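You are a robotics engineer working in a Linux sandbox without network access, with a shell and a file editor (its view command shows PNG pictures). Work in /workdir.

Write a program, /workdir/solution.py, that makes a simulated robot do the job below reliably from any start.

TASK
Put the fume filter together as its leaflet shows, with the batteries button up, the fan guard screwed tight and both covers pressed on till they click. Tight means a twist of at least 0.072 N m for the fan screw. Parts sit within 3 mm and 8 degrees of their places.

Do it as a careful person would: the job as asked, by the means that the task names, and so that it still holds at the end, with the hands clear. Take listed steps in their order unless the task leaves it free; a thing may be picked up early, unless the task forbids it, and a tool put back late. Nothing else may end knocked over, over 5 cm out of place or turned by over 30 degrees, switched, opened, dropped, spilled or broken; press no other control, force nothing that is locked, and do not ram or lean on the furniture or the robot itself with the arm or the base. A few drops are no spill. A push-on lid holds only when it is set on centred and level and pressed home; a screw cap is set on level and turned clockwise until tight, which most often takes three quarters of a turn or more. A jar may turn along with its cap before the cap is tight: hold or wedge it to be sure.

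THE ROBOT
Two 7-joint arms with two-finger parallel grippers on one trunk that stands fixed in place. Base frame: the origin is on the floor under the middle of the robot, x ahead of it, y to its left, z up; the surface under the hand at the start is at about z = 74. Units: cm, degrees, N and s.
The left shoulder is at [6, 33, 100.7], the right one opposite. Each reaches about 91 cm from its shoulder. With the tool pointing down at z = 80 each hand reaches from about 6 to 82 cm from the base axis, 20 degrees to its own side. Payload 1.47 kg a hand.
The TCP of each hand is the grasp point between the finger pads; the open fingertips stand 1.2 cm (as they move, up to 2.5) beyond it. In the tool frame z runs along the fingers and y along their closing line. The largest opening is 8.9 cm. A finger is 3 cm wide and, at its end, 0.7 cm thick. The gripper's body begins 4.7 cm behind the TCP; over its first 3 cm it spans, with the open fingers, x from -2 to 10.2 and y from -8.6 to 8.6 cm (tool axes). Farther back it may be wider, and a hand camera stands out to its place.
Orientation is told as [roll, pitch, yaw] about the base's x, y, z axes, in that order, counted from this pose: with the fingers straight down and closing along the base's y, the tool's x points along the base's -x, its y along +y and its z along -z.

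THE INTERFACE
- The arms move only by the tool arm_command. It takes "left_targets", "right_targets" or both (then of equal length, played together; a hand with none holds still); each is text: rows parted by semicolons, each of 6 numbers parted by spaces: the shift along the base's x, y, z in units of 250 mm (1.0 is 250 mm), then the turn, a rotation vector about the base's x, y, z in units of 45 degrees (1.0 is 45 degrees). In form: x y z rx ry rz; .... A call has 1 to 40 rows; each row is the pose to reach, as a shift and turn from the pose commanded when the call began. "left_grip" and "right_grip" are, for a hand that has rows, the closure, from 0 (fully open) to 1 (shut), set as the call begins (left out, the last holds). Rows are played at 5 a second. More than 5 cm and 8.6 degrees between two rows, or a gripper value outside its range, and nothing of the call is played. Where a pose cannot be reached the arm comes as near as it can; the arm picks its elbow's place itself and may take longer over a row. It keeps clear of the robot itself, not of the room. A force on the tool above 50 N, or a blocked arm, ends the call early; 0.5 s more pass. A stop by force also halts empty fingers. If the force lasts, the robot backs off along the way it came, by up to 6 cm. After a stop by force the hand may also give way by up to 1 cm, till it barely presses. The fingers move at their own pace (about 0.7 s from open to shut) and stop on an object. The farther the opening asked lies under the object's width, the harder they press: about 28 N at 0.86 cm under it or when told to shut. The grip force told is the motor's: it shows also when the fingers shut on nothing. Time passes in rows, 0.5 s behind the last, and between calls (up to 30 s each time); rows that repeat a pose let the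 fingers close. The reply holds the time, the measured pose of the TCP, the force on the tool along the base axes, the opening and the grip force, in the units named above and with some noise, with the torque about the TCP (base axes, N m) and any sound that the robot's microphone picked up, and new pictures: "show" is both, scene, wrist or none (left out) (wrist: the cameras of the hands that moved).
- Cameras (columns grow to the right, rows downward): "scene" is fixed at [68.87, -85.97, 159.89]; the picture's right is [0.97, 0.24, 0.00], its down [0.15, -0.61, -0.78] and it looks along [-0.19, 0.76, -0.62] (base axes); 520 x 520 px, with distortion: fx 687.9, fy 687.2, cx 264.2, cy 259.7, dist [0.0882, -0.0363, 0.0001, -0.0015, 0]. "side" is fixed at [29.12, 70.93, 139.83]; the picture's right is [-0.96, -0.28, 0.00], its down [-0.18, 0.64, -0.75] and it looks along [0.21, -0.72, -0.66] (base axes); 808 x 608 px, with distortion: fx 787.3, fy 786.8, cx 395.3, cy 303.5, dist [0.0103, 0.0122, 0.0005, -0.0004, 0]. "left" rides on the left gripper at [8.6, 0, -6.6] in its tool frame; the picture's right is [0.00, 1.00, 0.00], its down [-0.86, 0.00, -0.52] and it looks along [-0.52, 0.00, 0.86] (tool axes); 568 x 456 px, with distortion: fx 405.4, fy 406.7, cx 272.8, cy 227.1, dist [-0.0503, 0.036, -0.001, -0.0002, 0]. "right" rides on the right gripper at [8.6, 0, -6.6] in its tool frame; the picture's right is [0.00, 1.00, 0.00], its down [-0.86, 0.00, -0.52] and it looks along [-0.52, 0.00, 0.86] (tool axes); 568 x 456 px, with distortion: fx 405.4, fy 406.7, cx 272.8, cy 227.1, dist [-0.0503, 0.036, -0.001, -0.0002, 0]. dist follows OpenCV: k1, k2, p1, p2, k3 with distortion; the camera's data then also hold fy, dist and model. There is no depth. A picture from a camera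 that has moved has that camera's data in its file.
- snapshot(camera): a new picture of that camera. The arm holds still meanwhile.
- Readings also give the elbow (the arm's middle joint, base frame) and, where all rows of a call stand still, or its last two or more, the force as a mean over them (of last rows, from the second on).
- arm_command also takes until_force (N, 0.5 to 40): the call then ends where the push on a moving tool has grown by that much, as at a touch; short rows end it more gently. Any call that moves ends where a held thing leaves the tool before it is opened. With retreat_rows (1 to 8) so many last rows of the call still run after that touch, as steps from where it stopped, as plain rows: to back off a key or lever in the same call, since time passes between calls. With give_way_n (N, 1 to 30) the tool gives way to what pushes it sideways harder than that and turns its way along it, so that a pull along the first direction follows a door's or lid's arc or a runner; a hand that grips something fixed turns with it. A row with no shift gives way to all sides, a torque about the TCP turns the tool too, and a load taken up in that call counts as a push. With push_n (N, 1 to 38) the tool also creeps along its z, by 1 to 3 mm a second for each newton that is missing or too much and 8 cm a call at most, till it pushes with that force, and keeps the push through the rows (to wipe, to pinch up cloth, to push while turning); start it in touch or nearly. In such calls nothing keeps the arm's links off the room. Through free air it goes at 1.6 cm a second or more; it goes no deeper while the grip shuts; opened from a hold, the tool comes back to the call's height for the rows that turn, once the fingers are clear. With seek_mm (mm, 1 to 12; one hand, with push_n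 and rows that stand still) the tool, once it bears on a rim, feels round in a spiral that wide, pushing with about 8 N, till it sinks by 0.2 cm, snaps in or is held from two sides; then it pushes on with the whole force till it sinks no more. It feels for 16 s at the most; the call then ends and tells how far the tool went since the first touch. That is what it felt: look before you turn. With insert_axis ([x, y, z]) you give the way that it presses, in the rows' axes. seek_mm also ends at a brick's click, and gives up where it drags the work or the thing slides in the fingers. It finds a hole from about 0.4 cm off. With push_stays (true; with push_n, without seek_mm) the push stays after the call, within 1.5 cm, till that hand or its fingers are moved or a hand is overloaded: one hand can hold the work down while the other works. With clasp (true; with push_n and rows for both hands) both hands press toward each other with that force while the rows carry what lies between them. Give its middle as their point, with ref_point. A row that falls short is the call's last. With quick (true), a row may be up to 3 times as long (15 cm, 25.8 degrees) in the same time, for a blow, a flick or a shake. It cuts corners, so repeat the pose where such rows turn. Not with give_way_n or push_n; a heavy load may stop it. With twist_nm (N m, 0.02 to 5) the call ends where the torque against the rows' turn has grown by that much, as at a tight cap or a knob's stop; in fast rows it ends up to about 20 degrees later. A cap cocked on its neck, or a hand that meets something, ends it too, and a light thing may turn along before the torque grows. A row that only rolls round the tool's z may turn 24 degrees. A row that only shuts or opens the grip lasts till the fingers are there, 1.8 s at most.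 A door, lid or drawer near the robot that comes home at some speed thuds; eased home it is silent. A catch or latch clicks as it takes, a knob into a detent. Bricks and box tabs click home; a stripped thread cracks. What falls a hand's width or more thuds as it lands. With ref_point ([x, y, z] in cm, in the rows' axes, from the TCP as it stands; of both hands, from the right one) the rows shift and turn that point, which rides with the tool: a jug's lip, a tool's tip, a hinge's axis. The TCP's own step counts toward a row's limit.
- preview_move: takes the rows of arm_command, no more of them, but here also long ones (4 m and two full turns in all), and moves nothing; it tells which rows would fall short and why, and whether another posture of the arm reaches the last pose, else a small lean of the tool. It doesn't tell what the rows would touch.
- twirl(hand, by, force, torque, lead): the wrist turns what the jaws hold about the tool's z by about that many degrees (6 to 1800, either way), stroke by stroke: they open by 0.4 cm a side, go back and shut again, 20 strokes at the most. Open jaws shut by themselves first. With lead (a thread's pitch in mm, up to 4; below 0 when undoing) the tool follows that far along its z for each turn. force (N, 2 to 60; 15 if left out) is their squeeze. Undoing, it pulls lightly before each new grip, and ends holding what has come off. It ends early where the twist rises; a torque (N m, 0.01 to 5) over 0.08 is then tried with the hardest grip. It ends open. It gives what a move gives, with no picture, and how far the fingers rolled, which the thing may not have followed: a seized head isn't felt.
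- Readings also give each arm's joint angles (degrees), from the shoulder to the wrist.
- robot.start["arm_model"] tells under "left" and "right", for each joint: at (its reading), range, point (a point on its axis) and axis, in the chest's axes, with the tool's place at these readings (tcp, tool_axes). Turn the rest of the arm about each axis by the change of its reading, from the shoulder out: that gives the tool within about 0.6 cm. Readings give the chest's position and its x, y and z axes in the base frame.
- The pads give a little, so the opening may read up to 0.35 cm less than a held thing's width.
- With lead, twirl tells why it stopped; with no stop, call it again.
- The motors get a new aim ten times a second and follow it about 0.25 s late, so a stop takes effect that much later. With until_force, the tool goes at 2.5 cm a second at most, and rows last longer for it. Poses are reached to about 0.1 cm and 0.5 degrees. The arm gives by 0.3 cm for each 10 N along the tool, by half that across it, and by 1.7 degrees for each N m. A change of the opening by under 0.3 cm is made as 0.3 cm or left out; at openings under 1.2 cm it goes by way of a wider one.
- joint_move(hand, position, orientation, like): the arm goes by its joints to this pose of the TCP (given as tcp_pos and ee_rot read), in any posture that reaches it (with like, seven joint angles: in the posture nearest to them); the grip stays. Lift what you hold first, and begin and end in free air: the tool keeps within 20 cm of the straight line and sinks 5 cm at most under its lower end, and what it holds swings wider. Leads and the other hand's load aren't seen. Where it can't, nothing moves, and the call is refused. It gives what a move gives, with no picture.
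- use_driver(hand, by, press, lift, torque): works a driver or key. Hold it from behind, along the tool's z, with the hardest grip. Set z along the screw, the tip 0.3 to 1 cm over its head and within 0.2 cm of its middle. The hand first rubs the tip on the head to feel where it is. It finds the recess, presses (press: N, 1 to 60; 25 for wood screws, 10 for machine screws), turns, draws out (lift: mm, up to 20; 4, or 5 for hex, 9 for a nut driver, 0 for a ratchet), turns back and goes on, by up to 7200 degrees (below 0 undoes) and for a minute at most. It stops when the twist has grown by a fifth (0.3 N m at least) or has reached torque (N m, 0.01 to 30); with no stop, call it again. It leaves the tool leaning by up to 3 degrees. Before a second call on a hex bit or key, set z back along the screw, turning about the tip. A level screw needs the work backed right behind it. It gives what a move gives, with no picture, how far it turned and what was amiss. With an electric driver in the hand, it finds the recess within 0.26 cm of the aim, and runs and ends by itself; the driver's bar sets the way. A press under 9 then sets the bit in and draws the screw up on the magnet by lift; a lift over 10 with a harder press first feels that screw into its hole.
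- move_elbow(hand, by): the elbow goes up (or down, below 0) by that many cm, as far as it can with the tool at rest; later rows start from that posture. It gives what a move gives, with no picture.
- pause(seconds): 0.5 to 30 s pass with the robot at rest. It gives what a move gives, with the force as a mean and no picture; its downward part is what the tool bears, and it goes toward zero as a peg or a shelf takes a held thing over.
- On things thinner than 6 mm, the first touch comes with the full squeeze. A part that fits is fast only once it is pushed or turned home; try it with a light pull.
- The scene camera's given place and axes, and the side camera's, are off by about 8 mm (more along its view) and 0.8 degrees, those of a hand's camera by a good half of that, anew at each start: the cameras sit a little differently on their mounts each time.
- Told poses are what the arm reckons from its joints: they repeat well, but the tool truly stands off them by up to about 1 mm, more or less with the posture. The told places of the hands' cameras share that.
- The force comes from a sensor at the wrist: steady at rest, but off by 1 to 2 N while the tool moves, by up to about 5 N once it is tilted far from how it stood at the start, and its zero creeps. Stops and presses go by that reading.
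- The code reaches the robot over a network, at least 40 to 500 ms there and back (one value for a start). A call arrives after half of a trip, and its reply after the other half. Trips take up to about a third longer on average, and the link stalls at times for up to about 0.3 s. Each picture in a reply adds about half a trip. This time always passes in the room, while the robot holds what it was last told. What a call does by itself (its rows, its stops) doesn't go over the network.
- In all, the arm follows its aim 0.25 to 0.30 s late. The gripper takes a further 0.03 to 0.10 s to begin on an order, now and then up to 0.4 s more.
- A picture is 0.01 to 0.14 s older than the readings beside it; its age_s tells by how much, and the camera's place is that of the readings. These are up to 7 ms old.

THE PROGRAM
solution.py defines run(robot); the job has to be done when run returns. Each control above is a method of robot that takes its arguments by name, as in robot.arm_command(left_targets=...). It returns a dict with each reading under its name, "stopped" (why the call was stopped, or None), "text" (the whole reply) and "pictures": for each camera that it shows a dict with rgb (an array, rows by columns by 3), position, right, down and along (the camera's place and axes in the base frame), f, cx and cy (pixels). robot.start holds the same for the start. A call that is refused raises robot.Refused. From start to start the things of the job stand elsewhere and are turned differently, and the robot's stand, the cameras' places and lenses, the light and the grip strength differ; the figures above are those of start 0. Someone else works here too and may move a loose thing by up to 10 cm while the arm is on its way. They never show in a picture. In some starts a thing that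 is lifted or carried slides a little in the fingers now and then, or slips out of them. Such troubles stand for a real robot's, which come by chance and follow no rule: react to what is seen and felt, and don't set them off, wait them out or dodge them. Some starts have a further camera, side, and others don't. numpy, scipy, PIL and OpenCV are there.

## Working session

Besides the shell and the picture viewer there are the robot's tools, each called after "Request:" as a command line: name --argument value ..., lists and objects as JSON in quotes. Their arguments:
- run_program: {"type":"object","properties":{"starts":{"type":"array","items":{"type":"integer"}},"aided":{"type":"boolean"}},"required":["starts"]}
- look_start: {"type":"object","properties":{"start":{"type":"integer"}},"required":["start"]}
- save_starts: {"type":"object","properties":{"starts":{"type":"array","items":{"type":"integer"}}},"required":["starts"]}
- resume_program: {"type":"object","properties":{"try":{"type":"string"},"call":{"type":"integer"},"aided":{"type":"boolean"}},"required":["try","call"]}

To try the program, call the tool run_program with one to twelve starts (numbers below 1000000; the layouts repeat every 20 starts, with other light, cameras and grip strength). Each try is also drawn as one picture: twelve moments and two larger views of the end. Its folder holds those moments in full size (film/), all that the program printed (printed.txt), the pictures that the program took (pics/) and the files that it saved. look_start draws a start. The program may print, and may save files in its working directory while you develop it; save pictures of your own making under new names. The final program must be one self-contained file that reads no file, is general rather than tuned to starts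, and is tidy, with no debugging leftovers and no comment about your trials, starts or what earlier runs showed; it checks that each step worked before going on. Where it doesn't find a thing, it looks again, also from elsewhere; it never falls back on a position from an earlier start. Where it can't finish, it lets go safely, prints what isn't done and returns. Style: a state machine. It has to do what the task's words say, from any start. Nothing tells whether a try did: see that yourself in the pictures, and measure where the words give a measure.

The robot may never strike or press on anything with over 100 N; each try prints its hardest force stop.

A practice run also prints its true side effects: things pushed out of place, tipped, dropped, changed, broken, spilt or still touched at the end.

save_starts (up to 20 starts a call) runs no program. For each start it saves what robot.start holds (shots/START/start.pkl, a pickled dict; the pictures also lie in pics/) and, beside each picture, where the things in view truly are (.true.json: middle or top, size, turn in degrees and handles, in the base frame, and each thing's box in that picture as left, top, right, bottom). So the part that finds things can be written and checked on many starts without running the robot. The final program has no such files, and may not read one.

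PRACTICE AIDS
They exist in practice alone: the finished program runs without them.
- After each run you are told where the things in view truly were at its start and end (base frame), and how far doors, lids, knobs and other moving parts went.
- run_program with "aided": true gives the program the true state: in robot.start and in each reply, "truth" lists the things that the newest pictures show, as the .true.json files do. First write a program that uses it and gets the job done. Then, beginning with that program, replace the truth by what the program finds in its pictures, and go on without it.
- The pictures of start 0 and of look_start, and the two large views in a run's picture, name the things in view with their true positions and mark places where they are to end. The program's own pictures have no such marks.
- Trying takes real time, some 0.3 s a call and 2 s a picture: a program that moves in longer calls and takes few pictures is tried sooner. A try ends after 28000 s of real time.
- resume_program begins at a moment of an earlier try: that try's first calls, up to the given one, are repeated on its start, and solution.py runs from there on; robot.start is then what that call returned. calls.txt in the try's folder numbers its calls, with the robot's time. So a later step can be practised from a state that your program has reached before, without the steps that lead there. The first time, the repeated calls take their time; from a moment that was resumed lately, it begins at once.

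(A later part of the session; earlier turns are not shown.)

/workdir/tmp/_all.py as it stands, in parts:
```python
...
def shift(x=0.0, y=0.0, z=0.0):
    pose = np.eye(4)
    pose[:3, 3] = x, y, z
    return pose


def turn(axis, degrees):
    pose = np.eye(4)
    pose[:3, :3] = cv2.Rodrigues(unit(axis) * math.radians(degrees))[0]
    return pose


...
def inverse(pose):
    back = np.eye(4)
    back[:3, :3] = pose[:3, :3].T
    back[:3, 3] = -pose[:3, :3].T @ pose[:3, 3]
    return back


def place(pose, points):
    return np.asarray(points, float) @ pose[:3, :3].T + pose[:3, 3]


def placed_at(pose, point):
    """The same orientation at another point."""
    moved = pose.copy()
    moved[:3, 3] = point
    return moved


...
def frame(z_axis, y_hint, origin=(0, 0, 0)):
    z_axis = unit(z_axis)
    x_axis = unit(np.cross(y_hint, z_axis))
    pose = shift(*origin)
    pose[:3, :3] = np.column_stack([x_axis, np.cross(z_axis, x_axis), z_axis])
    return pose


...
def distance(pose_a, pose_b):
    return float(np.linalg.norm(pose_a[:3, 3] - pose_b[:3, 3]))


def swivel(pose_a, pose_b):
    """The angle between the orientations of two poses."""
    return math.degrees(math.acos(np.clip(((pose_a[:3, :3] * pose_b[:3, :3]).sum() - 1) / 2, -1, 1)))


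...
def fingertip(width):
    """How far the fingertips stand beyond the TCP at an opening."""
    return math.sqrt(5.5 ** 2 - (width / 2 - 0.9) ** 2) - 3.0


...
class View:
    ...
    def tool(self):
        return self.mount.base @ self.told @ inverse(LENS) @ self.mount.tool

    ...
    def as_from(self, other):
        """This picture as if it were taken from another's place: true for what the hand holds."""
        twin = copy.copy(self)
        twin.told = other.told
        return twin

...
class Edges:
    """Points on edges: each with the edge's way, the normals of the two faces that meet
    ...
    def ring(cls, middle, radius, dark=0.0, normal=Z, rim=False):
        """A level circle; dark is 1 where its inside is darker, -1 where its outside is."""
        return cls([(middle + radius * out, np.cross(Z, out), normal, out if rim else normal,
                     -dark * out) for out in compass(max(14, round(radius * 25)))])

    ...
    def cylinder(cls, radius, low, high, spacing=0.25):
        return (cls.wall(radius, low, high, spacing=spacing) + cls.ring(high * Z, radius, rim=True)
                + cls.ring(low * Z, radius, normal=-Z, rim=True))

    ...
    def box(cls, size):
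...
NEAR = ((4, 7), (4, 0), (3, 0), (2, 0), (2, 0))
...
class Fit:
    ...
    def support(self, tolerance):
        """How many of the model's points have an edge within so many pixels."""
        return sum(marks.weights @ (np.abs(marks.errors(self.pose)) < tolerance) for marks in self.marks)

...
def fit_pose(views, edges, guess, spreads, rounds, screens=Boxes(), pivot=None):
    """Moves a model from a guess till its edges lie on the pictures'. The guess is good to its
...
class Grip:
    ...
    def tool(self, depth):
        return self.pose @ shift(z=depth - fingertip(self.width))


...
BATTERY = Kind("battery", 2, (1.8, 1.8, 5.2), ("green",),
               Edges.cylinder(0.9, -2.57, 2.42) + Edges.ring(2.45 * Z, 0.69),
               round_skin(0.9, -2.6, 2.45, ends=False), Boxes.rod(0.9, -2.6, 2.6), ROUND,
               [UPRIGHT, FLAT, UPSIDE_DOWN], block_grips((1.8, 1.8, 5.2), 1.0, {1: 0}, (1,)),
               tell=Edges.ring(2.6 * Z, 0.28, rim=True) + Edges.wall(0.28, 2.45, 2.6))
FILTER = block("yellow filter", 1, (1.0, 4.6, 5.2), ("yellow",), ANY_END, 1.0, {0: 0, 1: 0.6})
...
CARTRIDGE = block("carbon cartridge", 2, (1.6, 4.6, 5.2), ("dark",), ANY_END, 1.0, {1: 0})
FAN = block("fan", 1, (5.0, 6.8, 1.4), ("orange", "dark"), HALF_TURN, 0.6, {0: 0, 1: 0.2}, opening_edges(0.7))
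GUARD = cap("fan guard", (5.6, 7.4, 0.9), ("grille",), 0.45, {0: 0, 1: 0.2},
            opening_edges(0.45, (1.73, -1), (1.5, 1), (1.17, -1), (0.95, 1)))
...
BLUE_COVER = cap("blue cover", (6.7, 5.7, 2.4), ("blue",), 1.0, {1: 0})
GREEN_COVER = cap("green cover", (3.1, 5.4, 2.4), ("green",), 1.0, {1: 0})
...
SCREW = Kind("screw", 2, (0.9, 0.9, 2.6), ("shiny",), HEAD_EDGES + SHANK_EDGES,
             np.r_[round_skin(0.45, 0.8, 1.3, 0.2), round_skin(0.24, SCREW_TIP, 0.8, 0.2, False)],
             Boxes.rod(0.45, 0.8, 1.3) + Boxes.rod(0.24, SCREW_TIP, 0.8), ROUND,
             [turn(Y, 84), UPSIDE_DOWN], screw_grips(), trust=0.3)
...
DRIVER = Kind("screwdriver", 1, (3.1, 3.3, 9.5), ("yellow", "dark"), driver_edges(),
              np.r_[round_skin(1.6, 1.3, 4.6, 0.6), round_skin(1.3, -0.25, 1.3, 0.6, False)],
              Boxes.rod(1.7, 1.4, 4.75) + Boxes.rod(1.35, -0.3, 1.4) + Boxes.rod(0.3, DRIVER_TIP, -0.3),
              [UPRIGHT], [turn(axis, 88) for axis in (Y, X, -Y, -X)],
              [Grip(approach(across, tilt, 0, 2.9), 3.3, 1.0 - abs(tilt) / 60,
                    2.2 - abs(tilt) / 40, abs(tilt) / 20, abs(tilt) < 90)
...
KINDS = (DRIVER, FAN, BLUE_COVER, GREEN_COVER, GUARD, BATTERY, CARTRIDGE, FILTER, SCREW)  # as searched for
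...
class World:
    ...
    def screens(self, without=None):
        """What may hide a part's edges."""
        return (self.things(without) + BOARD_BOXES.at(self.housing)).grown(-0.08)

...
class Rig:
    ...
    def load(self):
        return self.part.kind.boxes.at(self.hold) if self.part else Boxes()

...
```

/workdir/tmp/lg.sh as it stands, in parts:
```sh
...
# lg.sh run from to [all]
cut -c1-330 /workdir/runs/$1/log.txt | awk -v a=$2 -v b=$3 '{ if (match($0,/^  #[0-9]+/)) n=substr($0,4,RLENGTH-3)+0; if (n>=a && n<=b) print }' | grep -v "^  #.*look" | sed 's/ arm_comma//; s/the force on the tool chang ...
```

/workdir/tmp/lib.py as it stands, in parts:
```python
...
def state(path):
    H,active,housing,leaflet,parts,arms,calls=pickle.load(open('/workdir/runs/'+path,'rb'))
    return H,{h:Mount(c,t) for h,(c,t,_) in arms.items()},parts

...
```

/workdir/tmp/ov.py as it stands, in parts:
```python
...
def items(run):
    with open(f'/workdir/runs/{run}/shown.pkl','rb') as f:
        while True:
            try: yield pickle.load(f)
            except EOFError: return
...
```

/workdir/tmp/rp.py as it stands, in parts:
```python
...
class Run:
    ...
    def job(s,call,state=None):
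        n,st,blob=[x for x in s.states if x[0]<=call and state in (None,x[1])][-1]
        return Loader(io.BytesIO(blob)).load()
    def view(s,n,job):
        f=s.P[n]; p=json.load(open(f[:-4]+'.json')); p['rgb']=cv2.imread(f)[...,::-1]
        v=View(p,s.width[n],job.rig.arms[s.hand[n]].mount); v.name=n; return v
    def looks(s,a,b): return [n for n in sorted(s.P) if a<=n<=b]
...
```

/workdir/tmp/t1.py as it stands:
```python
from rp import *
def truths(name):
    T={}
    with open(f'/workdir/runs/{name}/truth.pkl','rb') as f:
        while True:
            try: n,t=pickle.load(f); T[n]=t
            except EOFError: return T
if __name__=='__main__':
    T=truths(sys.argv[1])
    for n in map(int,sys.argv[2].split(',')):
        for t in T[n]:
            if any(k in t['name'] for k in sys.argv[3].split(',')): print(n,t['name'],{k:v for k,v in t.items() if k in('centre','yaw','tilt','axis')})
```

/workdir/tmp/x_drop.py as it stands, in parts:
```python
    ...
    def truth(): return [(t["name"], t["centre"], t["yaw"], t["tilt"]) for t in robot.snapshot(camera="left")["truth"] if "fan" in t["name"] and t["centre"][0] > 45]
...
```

View /workdir/tmp/m.png

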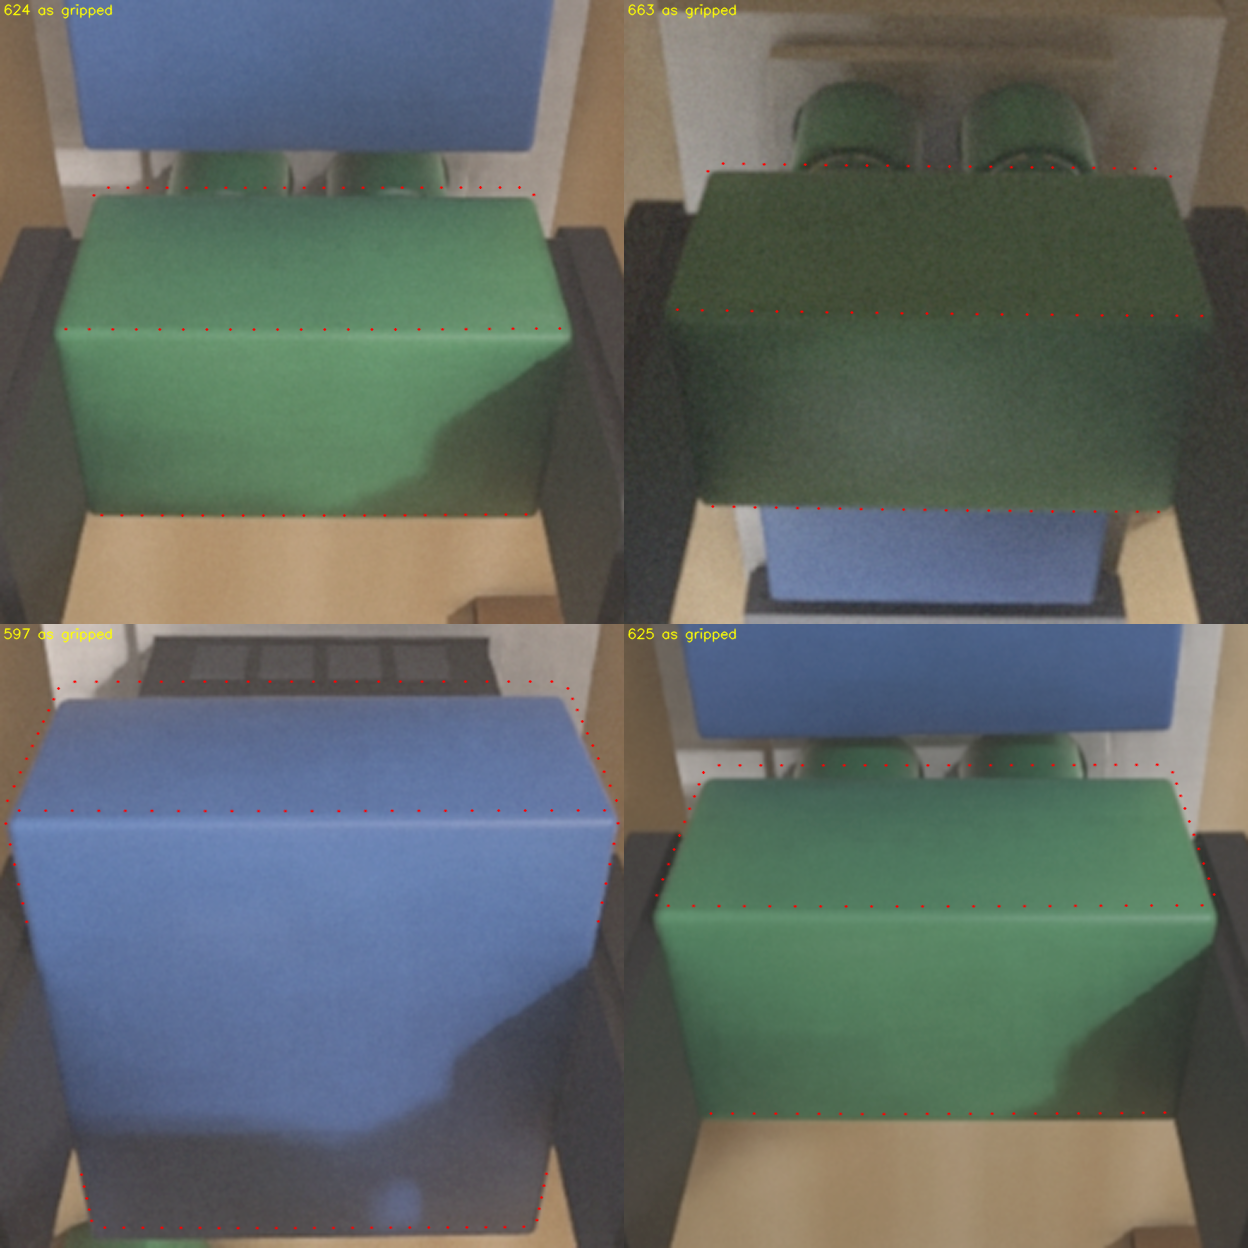

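```bash
cd /workdir/tmp; cat > g_b.py <<'E'
from t1 import *
import collections
res=collections.defaultdict(list)
runs=['031_start22','031_start23','031_start26','031_start27','032_start28','032_start30','032_start31','032_start35','035_start38','044_start32','024_start21','024_start42']
data=[]
for name in runs:
    try: r=Run(name)
    except Exception as e: print(name,e); continue
    seen=set()
    for n,label,pts,c,width,pose in [x for x in ov.items(name) if x[1]=='hold']:
        if n in seen: continue
        seen.add(n)
        try: job=r.job(n-1)
        except Exception as e: print(name,'x',e); break
        if job.rig.part is None or job.rig.part.kind in (SCREW,DRIVER,BATTERY) or job.state.name!='FIT': continue
        v=r.view(n,job); v.rgb=v.rgb.astype(np.uint8); v.soft=None
        data.append((name,n,job.rig.part.kind.name,v,job.rig.hold))
pickle.dump(data,open('held.pkl','wb')); print(collections.Counter(d[2] for d in data))
E
OMP_NUM_THREADS=1 timeout 400 python3 g_b.py
cat > g_c.py <<'E'
from t1 import *
data=pickle.load(open('held.pkl','rb'))
for kind in (FILTER,CARTRIDGE,FAN,GUARD,BLUE_COVER,GREEN_COVER):
    D=[d for d in data if d[2]==kind.name]
    for d in D: d[3].rgb=d[3].rgb.astype(np.float32); d[3].soft=cv2.GaussianBlur(d[3].rgb,(0,0),1.0)
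    print(kind.name,len(D))
    for s in (0.02,0.06,0.1,0.14):
        row=[]
        for sz in (0.02,0.06,0.1,0.14,0.2):
            edges=Edges.box(np.array(kind.size)-(s,s,sz))
            sh=[fit_pose([v],edges,v.tool@hold,(0.1,0.03,0.015,0.2,0.3,0.2),NEAR[1:],pivot=v.tool@shift(z=fingertip(v.width)-0.8)).share for _,_,_,v,hold in D]
            row.append(np.mean(sh))
        print('  ',s,np.round(row,2))
    for d in D: d[3].rgb=d[3].soft=None
E
OMP_NUM_THREADS=1 timeout 500 python3 g_c.py
```

```text
Traceback (most recent call last):
  File "/workdir/tmp/g_b.py", line 16, in <module>
    v=r.view(n,job); v.rgb=v.rgb.astype(np.uint8); v.soft=None
  File "/workdir/tmp/rp.py", line 23, in view
    f=s.P[n]; p=json.load(open(f[:-4]+'.json')); p['rgb']=cv2.imread(f)[...,::-1]
      ~~~^^^
KeyError: 169
Traceback (most recent call last):
  File "/workdir/tmp/g_c.py", line 2, in <module>
    data=pickle.load(open('held.pkl','rb'))
                     ~~~~^^^^^^^^^^^^^^^^^
FileNotFoundError: [Errno 2] No such file or directory: 'held.pkl'
```

```bash
cd /workdir/tmp; sed -i 's/if n in seen: continue/if n in seen or n not in r.P: continue/' g_b.py; OMP_NUM_THREADS=1 timeout 280 python3 g_b.py;  OMP_NUM_THREADS=1 timeout 280 python3 g_c.py
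```

```text
Counter({'carbon cartridge': 16, 'yellow filter': 8, 'fan': 8, 'fan guard': 8, 'green cover': 6, 'blue cover': 3})
yellow filter 8
   0.02 [0.84 0.89 0.89 0.86 0.78]
   0.06 [0.79 0.8  0.75 0.74 0.59]
   0.1 [0.73 0.68 0.59 0.56 0.45]
   0.14 [0.52 0.53 0.53 0.49 0.42]
carbon cartridge 16
   0.02 [0.78 0.83 0.86 0.85 0.75]
   0.06 [0.75 0.76 0.77 0.74 0.62]
   0.1 [0.67 0.63 0.56 0.49 0.45]
   0.14 [0.48 0.47 0.49 0.49 0.41]
fan 8
   0.02 [0.75 0.63 0.61 0.57 0.5 ]
   0.06 [0.74 0.65 0.6  0.53 0.46]
   0.1 [0.66 0.57 0.5  0.42 0.35]
   0.14 [0.53 0.4  0.37 0.3  0.31]
fan guard 8
   0.02 [0.74 0.76 0.66 0.69 0.67]
   0.06 [0.82 0.8  0.73 0.67 0.61]
   0.1 [0.84 0.76 0.64 0.61 0.54]
   0.14 [0.75 0.58 0.55 0.5  0.44]
blue cover 3
   0.02 [0.57 0.64 0.62 0.4  0.36]
   0.06 [0.63 0.68 0.64 0.66 0.53]
   0.1 [0.57 0.59 0.54 0.53 0.54]
   0.14 [0.46 0.5  0.45 0.45 0.39]
green cover 6
   0.02 [0.62 0.65 0.78 0.78 0.46]
   0.06 [0.54 0.62 0.66 0.57 0.48]
   0.1 [0.44 0.48 0.45 0.5  0.49]
   0.14 [0.46 0.37 0.37 0.49 0.48]
```

```bash
cd /workdir/tmp; cat > g_d.py <<'E'
from t1 import *
NAME={'battery':'green battery','yellow filter':'yellow dust filter','carbon cartridge':'carbon cartridge','fan':'filter fan','fan guard':'fan guard','blue cover':'blue cartridge cover','green cover':'green battery cover','screw':'fan screw'}
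import os
data=[]
for name in ['035_start29','035_start32','035_start37','035_start38','044_start32','031_start22','031_start23','031_start26','031_start27','032_start28','032_start30','032_start31','032_start35','032_start29','032_start32','032_start37','032_start38']:
    r=Run(name); T=truths(name) if os.path.exists(f'../runs/{name}/truth.pkl') else {}
    done=set()
    for n,label,pts,c,width,pose in [x for x in ov.items(name) if x[1]=='hold']:
        if n not in r.P: continue
        job=r.job(n-1); st=[x[0] for x in r.states if x[0]<=n-1][-1]
        if st in done or job.rig.part is None or job.rig.part.kind in (SCREW,DRIVER) or job.state.name!='FIT': continue
        done.add(st)
        kind=job.rig.part.kind; vs=[r.view(k,job) for k in r.looks(st,n)[-2:]]; true=None
        tr=[t for t in T.get(n,()) if t['name']==NAME[kind.name]]
        if tr:
            t=min(tr,key=lambda t:np.linalg.norm(np.array(t['centre'])-pose[:3,3]))
            true=place(inverse(vs[-1].tool),np.array(t['centre'])+(0,0,job.world.housing[2,3]-78.5))
        for v in vs: v.rgb=v.rgb.astype(np.uint8); v.soft=None
        data.append((name,n,kind.name,vs,job.rig.hold,true))
pickle.dump(data,open('held.pkl','wb')); print(len(data),sum(d[5] is not None for d in data))
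E
OMP_NUM_THREADS=1 timeout 280 python3 g_d.py
cat > g_e.py <<'E'
from t1 import *
data=pickle.load(open('held.pkl','rb')); K={k.name:k for k in KINDS}
class A: pass
for name,n,kn,vs,hold,true in sorted(data,key=lambda d:d[2]):
    for v in vs: v.rgb=v.rgb.astype(np.float32); v.soft=cv2.GaussianBlur(v.rgb,(0,0),1.0)
    views=[v.as_from(vs[-1]) for v in vs]; view=views[-1]; kind=K[kn]; guess=view.tool@hold
    fit=fit_pose(views,kind.edges,guess,(0.1,0.03,0.015,0.2,0.3,0.2),((4,7),(4,0),(3,0),(3,0)),pivot=view.tool@shift(z=fingertip(view.width)-0.8))
    h=inverse(view.tool)@fit.pose
    print(name[4:],n,kn[:9].ljust(9),'true',None if true is None else (true-hold[:3,3])[[0,2]].round(2),'fit',(h-hold)[[0,2],3].round(2),[round(fit.support(t)/fit.count,2) for t in (0.9,1.5,2.2)],fit.count)
    for v in vs: v.rgb=v.soft=None
E
OMP_NUM_THREADS=1 timeout 280 python3 g_e.py | sed 's/np.float64//g; s/start//'
```

```text
123 38
29 141 battery   true [-0.1  -0.03] fit [-0.08  0.01] [np.float32(0.69), np.float32(0.83), np.float32(0.97)] 118
29 164 battery   true [-0.32 -0.11] fit [-0.25 -0.  ] [np.float32(0.38), np.float32(0.5), np.float32(0.66)] 116
32 102 battery   true [-0.09 -0.11] fit [-0.07  0.  ] [np.float32(0.56), np.float32(0.72), np.float32(0.93)] 120
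32 128 battery   true [-0.13 -0.08] fit [-0.04  0.  ] [np.float32(0.44), np.float32(0.69), np.float32(0.74)] 120
37 112 battery   true [-0.12  0.17] fit [0.16 0.01] [np.float32(0.46), np.float32(0.63), np.float32(0.76)] 116
37 133 battery   true [-0.08 -0.05] fit [-0.07  0.02] [np.float32(0.53), np.float32(0.75), np.float32(0.94)] 114
38 106 battery   true [-0.15  0.01] fit [-0.15  0.01] [np.float32(0.75), np.float32(0.94), np.float32(0.99)] 114
38 129 battery   true [-0.02 -0.  ] fit [-0.01  0.01] [np.float32(0.69), np.float32(0.77), np.float32(0.9)] 118
22 104 battery   true None fit [-0.12  0.01] [np.float32(0.77), np.float32(0.99), np.float32(1.0)] 112
22 125 battery   true None fit [-0.11  0.01] [np.float32(0.54), np.float32(0.82), np.float32(0.94)] 118
23 102 battery   true None fit [0.05 0.01] [np.float32(0.78), np.float32(0.94), np.float32(1.0)] 118
23 123 battery   true None fit [-0.06  0.01] [np.float32(0.59), np.float32(0.85), np.float32(0.96)] 118
26 153 battery   true None fit [-0.1  0. ] [np.float32(0.86), np.float32(0.93), np.float32(0.95)] 112
27 100 battery   true None fit [-0.03  0.01] [np.float32(0.59), np.float32(0.77), np.float32(0.86)] 118
27 125 battery   true None fit [-0.08  0.01] [np.float32(0.53), np.float32(0.77), np.float32(0.87)] 110
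28 112 battery   true None fit [-0.06  0.  ] [np.float32(0.64), np.float32(0.9), np.float32(0.94)] 114
28 136 battery   true None fit [-0.05  0.01] [np.float32(0.6), np.float32(0.87), np.float32(0.95)] 120
30 105 battery   true None fit [0.05 0.01] [np.float32(0.65), np.float32(0.89), np.float32(0.94)] 114
30 128 battery   true None fit [0.06 0.01] [np.float32(0.66), np.float32(0.83), np.float32(0.92)] 120
31 142 battery   true None fit [-0.12  0.01] [np.float32(0.72), np.float32(0.81), np.float32(0.9)] 120
31 165 battery   true None fit [-0.15  0.01] [np.float32(0.58), np.float32(0.89), np.float32(0.95)] 120
35 94 battery   true None fit [-0.05  0.  ] [np.float32(0.67), np.float32(0.93), np.float32(0.96)] 118
35 116 battery   true None fit [-0.1  0. ] [np.float32(0.62), np.float32(0.87), np.float32(0.94)] 116
29 110 battery   true None fit [-0.05  0.01] [np.float32(0.58), np.float32(0.81), np.float32(0.99)] 120
29 152 battery   true None fit [-0.35  0.  ] [np.float32(0.47), np.float32(0.71), np.float32(0.82)] 114
32 100 battery   true None fit [-0.09  0.  ] [np.float32(0.61), np.float32(0.75), np.float32(0.85)] 114
32 123 battery   true None fit [-0.07  0.01] [np.float32(0.53), np.float32(0.63), np.float32(0.9)] 114
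37 108 battery   true None fit [-0.    0.01] [np.float32(0.63), np.float32(0.73), np.float32(0.94)] 112
37 134 battery   true None fit [-0.31  0.  ] [np.float32(0.72), np.float32(0.91), np.float32(0.96)] 118
37 189 battery   true None fit [-0.17 -0.  ] [np.float32(0.7), np.float32(0.89), np.float32(0.96)] 110
38 106 battery   true None fit [-0.22  0.01] [np.float32(0.64), np.float32(0.87), np.float32(0.95)] 110
38 161 battery   true None fit [0.03 0.01] [np.float32(0.65), np.float32(0.77), np.float32(0.93)] 126
38 183 battery   true None fit [-0.02  0.01] [np.float32(0.66), np.float32(0.82), np.float32(0.95)] 126
32 474 blue cove true [ 0.01 -0.02] fit [-0.07  0.02] [np.float32(0.74), np.float32(0.81), np.float32(0.96)] 222
37 717 blue cove true [-0.23  0.06] fit [-0.2   0.06] [np.float32(0.54), np.float32(0.64), np.float32(0.69)] 222
38 581 blue cove true [-0.19 -0.01] fit [-0.14  0.02] [np.float32(0.77), np.float32(0.87), np.float32(0.96)] 222
32 597 blue cove true [-0.09 -0.03] fit [-0.17 -0.  ] [np.float32(0.77), np.float32(0.93), np.float32(0.98)] 178
27 404 blue cove true None fit [-0.1   0.05] [np.float32(0.77), np.float32(0.82), np.float32(0.83)] 222
37 667 blue cove true None fit [-0.11  0.04] [np.float32(0.73), np.float32(0.78), np.float32(0.8)] 224
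37 728 blue cove true None fit [-0.26 -0.04] [np.float32(0.76), np.float32(0.87), np.float32(0.87)] 222
37 782 blue cove true None fit [-0.02  0.03] [np.float32(0.74), np.float32(0.77), np.float32(0.77)] 222
37 840 blue cove true None fit [-0.27 -0.07] [np.float32(0.73), np.float32(0.81), np.float32(0.81)] 224
37 893 blue cove true None fit [-0.08  0.01] [np.float32(0.74), np.float32(0.77), np.float32(0.78)] 206
29 243 carbon ca true [-0.32 -0.06] fit [-0.23  0.02] [np.float32(0.37), np.float32(0.4), np.float32(0.43)] 162
29 274 carbon ca true [-0.21  0.03] fit [-0.12 -0.01] [np.float32(0.74), np.float32(0.86), np.float32(0.99)] 160
32 196 carbon ca true [0.07 0.04] fit [0.06 0.  ] [np.float32(0.8), np.float32(0.94), np.float32(0.96)] 162
32 217 carbon ca true [-0.12 -0.02] fit [-0.11 -0.01] [np.float32(0.96), np.float32(0.97), np.float32(0.97)] 160
37 194 carbon ca true [-0.41 -0.19] fit [0.01 0.  ] [np.float32(0.47), np.float32(0.5), np.float32(0.53)] 160
37 223 carbon ca true [-0.2  -0.17] fit [-0.21 -0.02] [np.float32(0.74), np.float32(0.9), np.float32(0.99)] 162
38 177 carbon ca true [-0.03 -0.02] fit [-0.04 -0.  ] [np.float32(0.86), np.float32(0.94), np.float32(0.94)] 162
38 231 carbon ca true [-0.05  0.02] fit [-0.06  0.01] [np.float32(0.75), np.float32(0.75), np.float32(0.76)] 162
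22 169 carbon ca true None fit [ 0. -0.] [np.float32(0.97), np.float32(0.97), np.float32(0.98)] 162
22 192 carbon ca true None fit [-0.07 -0.02] [np.float32(0.82), np.float32(0.94), np.float32(0.99)] 164
23 169 carbon ca true None fit [-0.01 -0.  ] [np.float32(0.96), np.float32(0.97), np.float32(0.97)] 160
23 196 carbon ca true None fit [-0.08  0.02] [np.float32(0.82), np.float32(0.98), np.float32(0.98)] 162
27 175 carbon ca true None fit [-0.06  0.02] [np.float32(0.85), np.float32(0.97), np.float32(0.99)] 160
27 197 carbon ca true None fit [0.22 0.02] [np.float32(0.46), np.float32(0.47), np.float32(0.5)] 162
28 184 carbon ca true None fit [-0.06  0.01] [np.float32(0.79), np.float32(0.92), np.float32(0.92)] 162
28 205 carbon ca true None fit [-0.07  0.01] [np.float32(0.77), np.float32(0.93), np.float32(0.97)] 162
30 175 carbon ca true None fit [-0.02 -0.  ] [np.float32(0.83), np.float32(0.98), np.float32(0.99)] 162
30 198 carbon ca true None fit [-0.08  0.  ] [np.float32(0.78), np.float32(0.99), np.float32(0.99)] 160
31 207 carbon ca true None fit [-0.13  0.02] [np.float32(0.68), np.float32(0.94), np.float32(0.97)] 162
31 228 carbon ca true None fit [-0.14 -0.  ] [np.float32(0.75), np.float32(0.89), np.float32(0.99)] 162
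35 164 carbon ca true None fit [-0.09 -0.  ] [np.float32(0.78), np.float32(1.0), np.float32(1.0)] 160
35 186 carbon ca true None fit [ 0.03 -0.  ] [np.float32(0.9), np.float32(0.94), np.float32(0.95)] 160
29 219 carbon ca true None fit [0.01 0.01] [np.float32(0.52), np.float32(0.57), np.float32(0.59)] 158
29 246 carbon ca true None fit [-0.1  0. ] [np.float32(0.74), np.float32(0.96), np.float32(0.97)] 162
32 170 carbon ca true None fit [-0.03 -0.  ] [np.float32(0.74), np.float32(0.87), np.float32(0.97)] 160
32 194 carbon ca true None fit [0.12 0.02] [np.float32(0.79), np.float32(0.79), np.float32(0.87)] 160
37 251 carbon ca true None fit [-0.19 -0.05] [np.float32(0.77), np.float32(0.91), np.float32(0.97)] 160
37 275 carbon ca true None fit [0.01 0.01] [np.float32(0.4), np.float32(0.44), np.float32(0.51)] 180
37 331 carbon ca true None fit [-0.06  0.  ] [np.float32(0.85), np.float32(0.92), np.float32(0.92)] 162
38 228 carbon ca true None fit [-0.03 -0.  ] [np.float32(0.91), np.float32(0.93), np.float32(0.94)] 162
29 298 fan       true [-0.38 -0.14] fit [-0.09 -0.03] [np.float32(0.18), np.float32(0.23), np.float32(0.3)] 348
29 1172 fan       true [-0.04 -0.05] fit [-0.1   0.03] [np.float32(0.75), np.float32(0.81), np.float32(0.85)] 350
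32 240 fan       true [-0.21  0.03] fit [-0.15  0.02] [np.float32(0.54), np.float32(0.64), np.float32(0.66)] 350
37 253 fan       true [0.13 0.03] fit [0.07 0.06] [np.float32(0.64), np.float32(0.71), np.float32(0.73)] 350
38 253 fan       true [-0.08  0.05] fit [-0.07  0.06] [np.float32(0.62), np.float32(0.73), np.float32(0.76)] 348
22 245 fan       true None fit [0.1  0.06] [np.float32(0.72), np.float32(0.78), np.float32(0.81)] 350
23 218 fan       true None fit [0.03 0.  ] [np.float32(0.7), np.float32(0.78), np.float32(0.83)] 352
27 221 fan       true None fit [-0.12  0.03] [np.float32(0.61), np.float32(0.67), np.float32(0.69)] 348
28 227 fan       true None fit [-0.06  0.02] [np.float32(0.71), np.float32(0.79), np.float32(0.83)] 366
30 221 fan       true None fit [-0.06  0.02] [np.float32(0.65), np.float32(0.75), np.float32(0.79)] 348
31 252 fan       true None fit [-0.01  0.03] [np.float32(0.73), np.float32(0.79), np.float32(0.88)] 366
35 207 fan       true None fit [-0.16 -0.04] [np.float32(0.74), np.float32(0.86), np.float32(0.92)] 362
29 270 fan       true None fit [-0.09 -0.01] [np.float32(0.36), np.float32(0.44), np.float32(0.54)] 350
32 220 fan       true None fit [-0.14  0.04] [np.float32(0.58), np.float32(0.71), np.float32(0.77)] 350
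37 352 fan       true None fit [0.31 0.07] [np.float32(0.35), np.float32(0.44), np.float32(0.51)] 376
29 370 fan guard true [-0.14  0.01] fit [-0.12  0.04] [np.float32(0.77), np.float32(0.81), np.float32(0.84)] 632
32 265 fan guard true [0.09 0.02] fit [0.09 0.03] [np.float32(0.73), np.float32(0.8), np.float32(0.82)] 632
37 309 fan guard true [-0.11 -0.18] fit [-0.2  -0.07] [np.float32(0.86), np.float32(0.92), np.float32(0.93)] 634
38 278 fan guard true [ 0.05 -0.01] fit [-0.03  0.04] [np.float32(0.88), np.float32(0.93), np.float32(0.95)] 632
22 273 fan guard true None fit [0.04 0.13] [np.float32(0.82), np.float32(0.91), np.float32(0.93)] 630
23 244 fan guard true None fit [0.   0.06] [np.float32(0.7), np.float32(0.76), np.float32(0.79)] 632
27 246 fan guard true None fit [-0.06  0.06] [np.float32(0.78), np.float32(0.84), np.float32(0.87)] 650
28 283 fan guard true None fit [-0.03  0.07] [np.float32(0.82), np.float32(0.86), np.float32(0.89)] 634
30 245 fan guard true None fit [0.04 0.05] [np.float32(0.81), np.float32(0.86), np.float32(0.88)] 632
31 276 fan guard true None fit [-0.1   0.04] [np.float32(0.78), np.float32(0.85), np.float32(0.88)] 636
35 228 fan guard true None fit [-0.12  0.06] [np.float32(0.77), np.float32(0.83), np.float32(0.85)] 632
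29 295 fan guard true None fit [0.21 0.04] [np.float32(0.15), np.float32(0.26), np.float32(0.35)] 634
32 264 fan guard true None fit [-0.08  0.04] [np.float32(0.69), np.float32(0.75), np.float32(0.79)] 632
37 407 fan guard true None fit [-0.23  0.03] [np.float32(0.87), np.float32(0.92), np.float32(0.94)] 630
32 506 green cov true [ 0.04 -0.06] fit [0.02 0.01] [np.float32(0.77), np.float32(0.81), np.float32(0.95)] 176
37 744 green cov true [-0.02 -0.1 ] fit [-0.12 -0.02] [np.float32(0.69), np.float32(0.87), np.float32(0.98)] 160
38 610 green cov true [-0.08 -0.  ] fit [-0.1   0.01] [np.float32(0.74), np.float32(0.78), np.float32(0.89)] 150
32 624 green cov true [-0.05 -0.05] fit [-0.04  0.01] [np.float32(0.68), np.float32(0.7), np.float32(0.72)] 136
32 663 green cov true [-0.07 -0.  ] fit [-0.09  0.05] [np.float32(0.51), np.float32(0.67), np.float32(0.74)] 136
27 427 green cov true None fit [-0.04  0.  ] [np.float32(0.71), np.float32(0.72), np.float32(0.76)] 136
29 214 yellow fi true [-0.2  -0.14] fit [-0.29 -0.02] [np.float32(0.83), np.float32(0.84), np.float32(0.86)] 158
32 152 yellow fi true [-0.01  0.03] fit [-0.09 -0.01] [np.float32(0.79), np.float32(0.94), np.float32(0.99)] 160
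37 164 yellow fi true [-0.18 -0.1 ] fit [-0.34 -0.01] [np.float32(0.82), np.float32(0.84), np.float32(0.87)] 160
38 152 yellow fi true [-0.05  0.  ] fit [-0.07 -0.01] [np.float32(0.77), np.float32(0.94), np.float32(0.99)] 160
22 146 yellow fi true None fit [0.05 0.  ] [np.float32(0.84), np.float32(0.98), np.float32(0.99)] 162
23 145 yellow fi true None fit [-0.09 -0.  ] [np.float32(0.93), np.float32(0.99), np.float32(0.99)] 162
27 148 yellow fi true None fit [-0.11 -0.01] [np.float32(0.96), np.float32(0.97), np.float32(0.98)] 162
28 159 yellow fi true None fit [-0.05  0.  ] [np.float32(0.76), np.float32(0.92), np.float32(0.95)] 160
30 154 yellow fi true None fit [ 0.05 -0.02] [np.float32(0.85), np.float32(0.97), np.float32(1.0)] 162
31 186 yellow fi true None fit [-0.08  0.01] [np.float32(0.89), np.float32(0.99), np.float32(0.99)] 160
35 140 yellow fi true None fit [-0.01 -0.01] [np.float32(0.92), np.float32(0.99), np.float32(0.99)] 160
29 176 yellow fi true None fit [-0.25 -0.02] [np.float32(0.78), np.float32(0.92), np.float32(1.0)] 160
32 146 yellow fi true None fit [-0.17 -0.01] [np.float32(0.84), np.float32(0.98), np.float32(1.0)] 160
37 213 yellow fi true None fit [-0.27 -0.03] [np.float32(0.87), np.float32(1.0), np.float32(1.0)] 160
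38 205 yellow fi true None fit [0.02 0.  ] [np.float32(0.87), np.float32(0.95), np.float32(0.98)] 162
```

```bash
cd /workdir/tmp; cat > g_f.py <<'E'
from t1 import *
import copy
data=pickle.load(open('held.pkl','rb')); K={k.name:k for k in KINDS}
def sh(f): return float(f.support(2.0))/max(f.count,12)
for name,n,kn,vs,hold,true in sorted(data,key=lambda d:d[2]):
    if true is None and 'cover' not in kn: continue
    if name.startswith('032_start37'): continue
    for v in vs: v.rgb=v.rgb.astype(np.float32); v.soft=cv2.GaussianBlur(v.rgb,(0,0),1.0)
    out=''
    for wide in (0,1):
        views=[v.as_from(vs[-1]) for v in vs]; view=views[-1]; kind=K[kn]; guess=view.tool@hold; w=view.width
        for v in views: v.width=w+0.8*wide
        edges=kind.edges
        if wide and kn!='battery': edges=Edges.box(np.array(kind.size)-(0.04,0.04,0.08))+Edges(kind.edges.rows[len(Edges.box(np.array(kind.size)-0.02).rows):]) if kn not in('fan','fan guard') else edges
        R=((4,7),(4,0),(3,0),(3,0))
        fit=fit_pose(views,edges,guess,(0.1,0.03,0.015,0.2,0.3,0.2),R,pivot=view.tool@shift(z=fingertip(w)-0.8))
        ray=frame(guess[:3,3]-view.eye,view.tool[:3,1],guess[:3,3])
        tries=[(fit_pose(views,edges,ray@shift(0.3*k,0,d)@turn(Y,spin)@inverse(ray)@guess,(0.3,0.03,0.025+0.05*wide,0.2,0.5,0.2),R,pivot=ray),spin) for k in range(-2,3) for d in (0,-0.2,0.35) for spin in (0,-5,5)]
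        s=max(tries,key=lambda e:sh(e[0])-0.1*distance(e[0].pose,guess)-0.015*abs(e[1]))[0]
        f=lambda fit:'%5.2f %5.2f %2.0f° %.2f'%(*(inverse(view.tool)@fit.pose-hold)[[0,2],3],swivel(fit.pose,guess),sh(fit))
        out+=' | '+f(fit)+' > '+f(s)
    print(name[9:],n,kn[:6].ljust(6),'            ' if true is None else '%5.2f %5.2f '%tuple((true-hold[:3,3])[[0,2]]),out)
    for v in vs: v.rgb=v.soft=None
E
OMP_NUM_THREADS=1 timeout 570 python3 g_f.py
```

```text
29 141 batter -0.10 -0.03   | -0.08  0.01  0° 0.93 > -0.25  0.22  1° 0.98 | -0.08  0.01  0° 0.91 > -0.22  0.19  0° 0.94
29 164 batter -0.32 -0.11   | -0.25 -0.00  0° 0.57 > -0.54  0.02  1° 0.94 | -0.35 -0.00  0° 0.66 > -0.45 -0.10  1° 0.96
32 102 batter -0.09 -0.11   | -0.07  0.00  1° 0.88 > -0.30  0.21  1° 0.92 | -0.06  0.00  1° 0.85 > -0.21  0.14  1° 0.94
32 128 batter -0.13 -0.08   | -0.04  0.00  0° 0.74 > -0.28  0.23  1° 0.85 | -0.03  0.00  0° 0.73 > -0.31  0.26  1° 0.85
37 112 batter -0.12  0.17   |  0.16  0.01  0° 0.72 > -0.17  0.32  1° 0.93 |  0.15  0.02  0° 0.76 > -0.05  0.16  1° 0.90
37 133 batter -0.08 -0.05   | -0.07  0.02  1° 0.90 > -0.27  0.23  1° 0.94 | -0.07  0.02  1° 0.89 > -0.27  0.25  1° 0.95
38 106 batter -0.15  0.01   | -0.15  0.01  1° 0.99 > -0.11 -0.05  1° 0.97 | -0.15  0.01  1° 0.92 > -0.14  0.00  1° 0.92
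38 129 batter -0.02 -0.00   | -0.01  0.01  1° 0.86 > -0.22  0.25  1° 0.93 | -0.01  0.01  1° 0.84 > -0.07  0.09  1° 0.90
32 474 blue c  0.01 -0.02   | -0.07  0.02  0° 0.96 > -0.09 -0.01  1° 0.98 | -0.06 -0.01  1° 0.92 > -0.06 -0.02  1° 0.92
37 717 blue c -0.23  0.06   | -0.20  0.06  2° 0.68 > -0.33  0.18  1° 0.95 | -0.29  0.10  1° 0.84 > -0.30  0.12  1° 0.90
38 581 blue c -0.19 -0.01   | -0.14  0.02  0° 0.93 > -0.14 -0.01  1° 0.97 | -0.11 -0.02  0° 0.93 > -0.11 -0.02  0° 0.93
32 597 blue c -0.09 -0.03   | -0.17 -0.00  1° 0.96 > -0.17 -0.03  0° 1.00 | -0.15 -0.03  1° 0.92 > -0.14 -0.04  1° 0.92
27 404 blue c               | -0.10  0.05  1° 0.83 > -0.10  0.05  1° 0.83 | -0.07  0.02  0° 0.84 > -0.07  0.02  0° 0.85
29 243 carbon -0.32 -0.06   | -0.23  0.02  0° 0.42 > -0.26 -0.18  1° 0.99 | -0.34 -0.06  0° 0.93 > -0.30 -0.11  0° 0.93
29 274 carbon -0.21  0.03   | -0.12 -0.01  0° 0.99 > -0.09 -0.06  0° 0.86 | -0.11 -0.00  0° 0.87 > -0.09 -0.03  0° 0.88
32 196 carbon  0.07  0.04   |  0.06  0.00  0° 0.96 >  0.05  0.02  0° 0.96 |  0.08 -0.01  0° 0.85 >  0.04  0.04  1° 0.85
32 217 carbon -0.12 -0.02   | -0.11 -0.01  0° 0.97 > -0.08 -0.05  0° 0.97 | -0.09 -0.03  0° 0.84 > -0.03 -0.10  0° 0.85
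37 194 carbon -0.41 -0.19   |  0.01  0.00  0° 0.52 > -0.28 -0.20  0° 0.97 | -0.21 -0.01  0° 0.43 > -0.30 -0.16  0° 0.86
37 223 carbon -0.20 -0.17   | -0.21 -0.02  0° 0.99 > -0.14 -0.11  0° 0.99 | -0.18 -0.06  1° 0.87 > -0.14 -0.12  0° 0.88
38 177 carbon -0.03 -0.02   | -0.04 -0.00  0° 0.94 > -0.02 -0.02  0° 0.94 | -0.03 -0.01  0° 0.87 > -0.01 -0.04  0° 0.87
38 231 carbon -0.05  0.02   | -0.06  0.01  1° 0.75 > -0.08 -0.07  1° 0.81 | -0.05 -0.01  0° 0.73 > -0.16  0.07  2° 0.87
29 298 fan    -0.38 -0.14   | -0.09 -0.03  0° 0.29 > -0.41 -0.09  1° 0.91 | -0.07 -0.06  0° 0.38 > -0.39 -0.11  0° 0.89
29 1172 fan    -0.04 -0.05   | -0.10  0.03  0° 0.83 > -0.16  0.09  0° 0.85 | -0.11  0.04  0° 0.83 > -0.12  0.05  0° 0.83
32 240 fan    -0.21  0.03   | -0.15  0.02  0° 0.66 > -0.14  0.01  0° 0.65 | -0.15  0.03  0° 0.65 > -0.16  0.01  1° 0.70
37 253 fan     0.13  0.03   |  0.07  0.06  0° 0.72 >  0.06  0.08  0° 0.72 |  0.07  0.06  0° 0.68 >  0.04  0.09  0° 0.68
38 253 fan    -0.08  0.05   | -0.07  0.06  0° 0.75 > -0.08  0.07  0° 0.75 | -0.08  0.06  0° 0.73 > -0.09  0.09  0° 0.72
29 370 fan gu -0.14  0.01   | -0.12  0.04  0° 0.83 > -0.08  0.00  0° 0.84 | -0.12  0.04  0° 0.80 > -0.13  0.06  0° 0.81
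32 265 fan gu  0.09  0.02   |  0.09  0.03  1° 0.82 >  0.08  0.04  1° 0.82 |  0.09  0.03  1° 0.79 >  0.08  0.04  1° 0.79
37 309 fan gu -0.11 -0.18   | -0.20 -0.07  0° 0.93 > -0.18 -0.10  0° 0.93 | -0.21 -0.07  0° 0.91 > -0.19 -0.09  0° 0.91
38 278 fan gu  0.05 -0.01   | -0.03  0.04  0° 0.94 > -0.02  0.02  0° 0.94 | -0.04  0.05  0° 0.92 > -0.05  0.06  0° 0.92
32 506 green   0.04 -0.06   |  0.02  0.01  1° 0.87 > -0.02 -0.00  1° 0.98 |  0.01 -0.01  1° 0.93 >  0.03 -0.04  1° 0.94
37 744 green  -0.02 -0.10   | -0.12 -0.02  1° 0.95 > -0.12 -0.06  1° 0.98 | -0.13 -0.05  1° 0.85 > -0.08 -0.10  1° 0.92
38 610 green  -0.08 -0.00   | -0.10  0.01  0° 0.87 > -0.11 -0.00  2° 0.96 | -0.11 -0.01  1° 0.90 > -0.09 -0.02  1° 0.90
32 624 green  -0.05 -0.05   | -0.04  0.01  0° 0.72 > -0.11  0.02  1° 0.98 | -0.09  0.01  1° 0.92 > -0.10  0.01  1° 0.92
32 663 green  -0.07 -0.00   | -0.09  0.05  1° 0.73 > -0.08  0.04  1° 0.73 | -0.04 -0.00  0° 0.67 > -0.06  0.02  0° 0.69
27 427 green                | -0.04  0.00  0° 0.75 > -0.09  0.01  1° 0.98 | -0.11  0.02  1° 0.93 > -0.12  0.03  1° 0.92
29 214 yellow -0.20 -0.14   | -0.29 -0.02  0° 0.84 > -0.16 -0.16  0° 1.00 | -0.25 -0.06  1° 0.96 > -0.13 -0.20  0° 0.99
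32 152 yellow -0.01  0.03   | -0.09 -0.01  0° 0.99 > -0.06 -0.05  0° 0.99 | -0.10 -0.01  1° 0.96 > -0.05 -0.06  0° 0.96
37 164 yellow -0.18 -0.10   | -0.34 -0.01  0° 0.85 > -0.21 -0.17  0° 0.99 | -0.31 -0.05  1° 0.92 > -0.22 -0.15  0° 0.98
38 152 yellow -0.05  0.00   | -0.07 -0.01  0° 0.99 > -0.05 -0.04  0° 0.99 | -0.07  0.00  0° 0.96 > -0.08  0.01  1° 0.96
```

```bash
cd /workdir/tmp; cat > g_g.py <<'E'
from t1 import *
import collections
res=collections.defaultdict(list)
for name in ['035_start32','035_start37','035_start38','044_start32','031_start27','032_start28','032_start30']:
    r=Run(name); per=collections.Counter()
    for n,label,pts,c,width,pose in [x for x in ov.items(name) if x[1] in('sight','seat')]:
        if n not in r.P: continue
        job=r.job(n-1)
        if job.part is None or job.part.kind in (SCREW,DRIVER): continue
        kind=job.part.kind; per[kind,label]+=1
        if per[kind,label]>2: continue
        v=r.view(n,job); row=[]
        if kind is BATTERY:
            sets=[kind.edges]+[Edges.cylinder(rad,lo,hi)+Edges.ring(2.45*Z,0.69) for rad,lo,hi in ((0.89,-2.52,2.4),(0.88,-2.5,2.38),(0.9,-2.5,2.38))]
        else:
            rest=Edges(kind.edges.rows[len(Edges.box(np.array(kind.size)-0.02).rows):])
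            sets=[Edges.box(np.array(kind.size)-s)+rest for s in (0.02,(0.04,0.04,0.08),0.06,(0.06,0.06,0.1))]
        for e in sets: row.append(fit_pose([v],e,pose,(0.4,0.4,0.01,0.03,0.03,6),NEAR,job.world.screens(job.part)).share)
        res[kind.name].append(row)
for k,v in res.items(): print(k,len(v),np.mean(v,0).round(2))
data=[d for d in pickle.load(open('held.pkl','rb')) if d[2]=='battery' and d[0][9:] in ('22','23','27','28','30','31','35','38')]
for d in data:
    for v in d[3]: v.rgb=v.rgb.astype(np.float32); v.soft=cv2.GaussianBlur(v.rgb,(0,0),1.0)
for rad,lo,hi in ((0.9,-2.57,2.42),(0.89,-2.52,2.4),(0.88,-2.5,2.38),(0.9,-2.5,2.38),(0.89,-2.48,2.42),(0.88,-2.57,2.42)):
    e=Edges.cylinder(rad,lo,hi)+Edges.ring(2.45*Z,0.69); out=[]
    for name,n,kn,vs,hold,true in data:
        views=[v.as_from(vs[-1]) for v in vs]; view=views[-1]; guess=view.tool@hold
        for v in views: v.width+=0.8
        f=fit_pose(views,e,guess,(0.3,0.03,0.3,0.2,0.5,0.2),((4,7),(4,0),(3,0),(3,0)),pivot=placed_at(view.tool,guess[:3,3]))
        out.append(np.r_[(inverse(view.tool)@f.pose-hold)[[0,2],3],f.share,f.support(2)/f.count])
    print(rad,lo,hi,np.mean(out,0).round(2),np.std(out,0).round(2))
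E
OMP_NUM_THREADS=1 timeout 570 python3 g_g.py
```

```text
battery 24 [0.77 0.85 0.84 0.83]
yellow filter 18 [0.86 0.77 0.69 0.65]
carbon cartridge 24 [0.85 0.8  0.71 0.65]
fan 18 [0.78 0.75 0.71 0.65]
fan guard 18 [0.95 0.93 0.91 0.85]
blue cover 10 [0.82 0.89 0.8  0.76]
green cover 10 [0.7  0.82 0.75 0.74]
0.9 -2.57 2.42 [-0.18  0.15  0.65  0.94] [0.08 0.03 0.05 0.02]
0.89 -2.52 2.4 [-0.08  0.04  0.71  0.94] [0.08 0.03 0.05 0.02]
0.88 -2.5 2.38 [-0.   -0.04  0.73  0.93] [0.08 0.03 0.06 0.03]
0.9 -2.5 2.38 [-0.09  0.05  0.7   0.92] [0.08 0.03 0.06 0.03]
0.89 -2.48 2.42 [-0.08  0.06  0.67  0.94] [0.08 0.04 0.05 0.02]
0.88 -2.57 2.42 [-0.09  0.05  0.7   0.93] [0.08 0.04 0.07 0.02]
```

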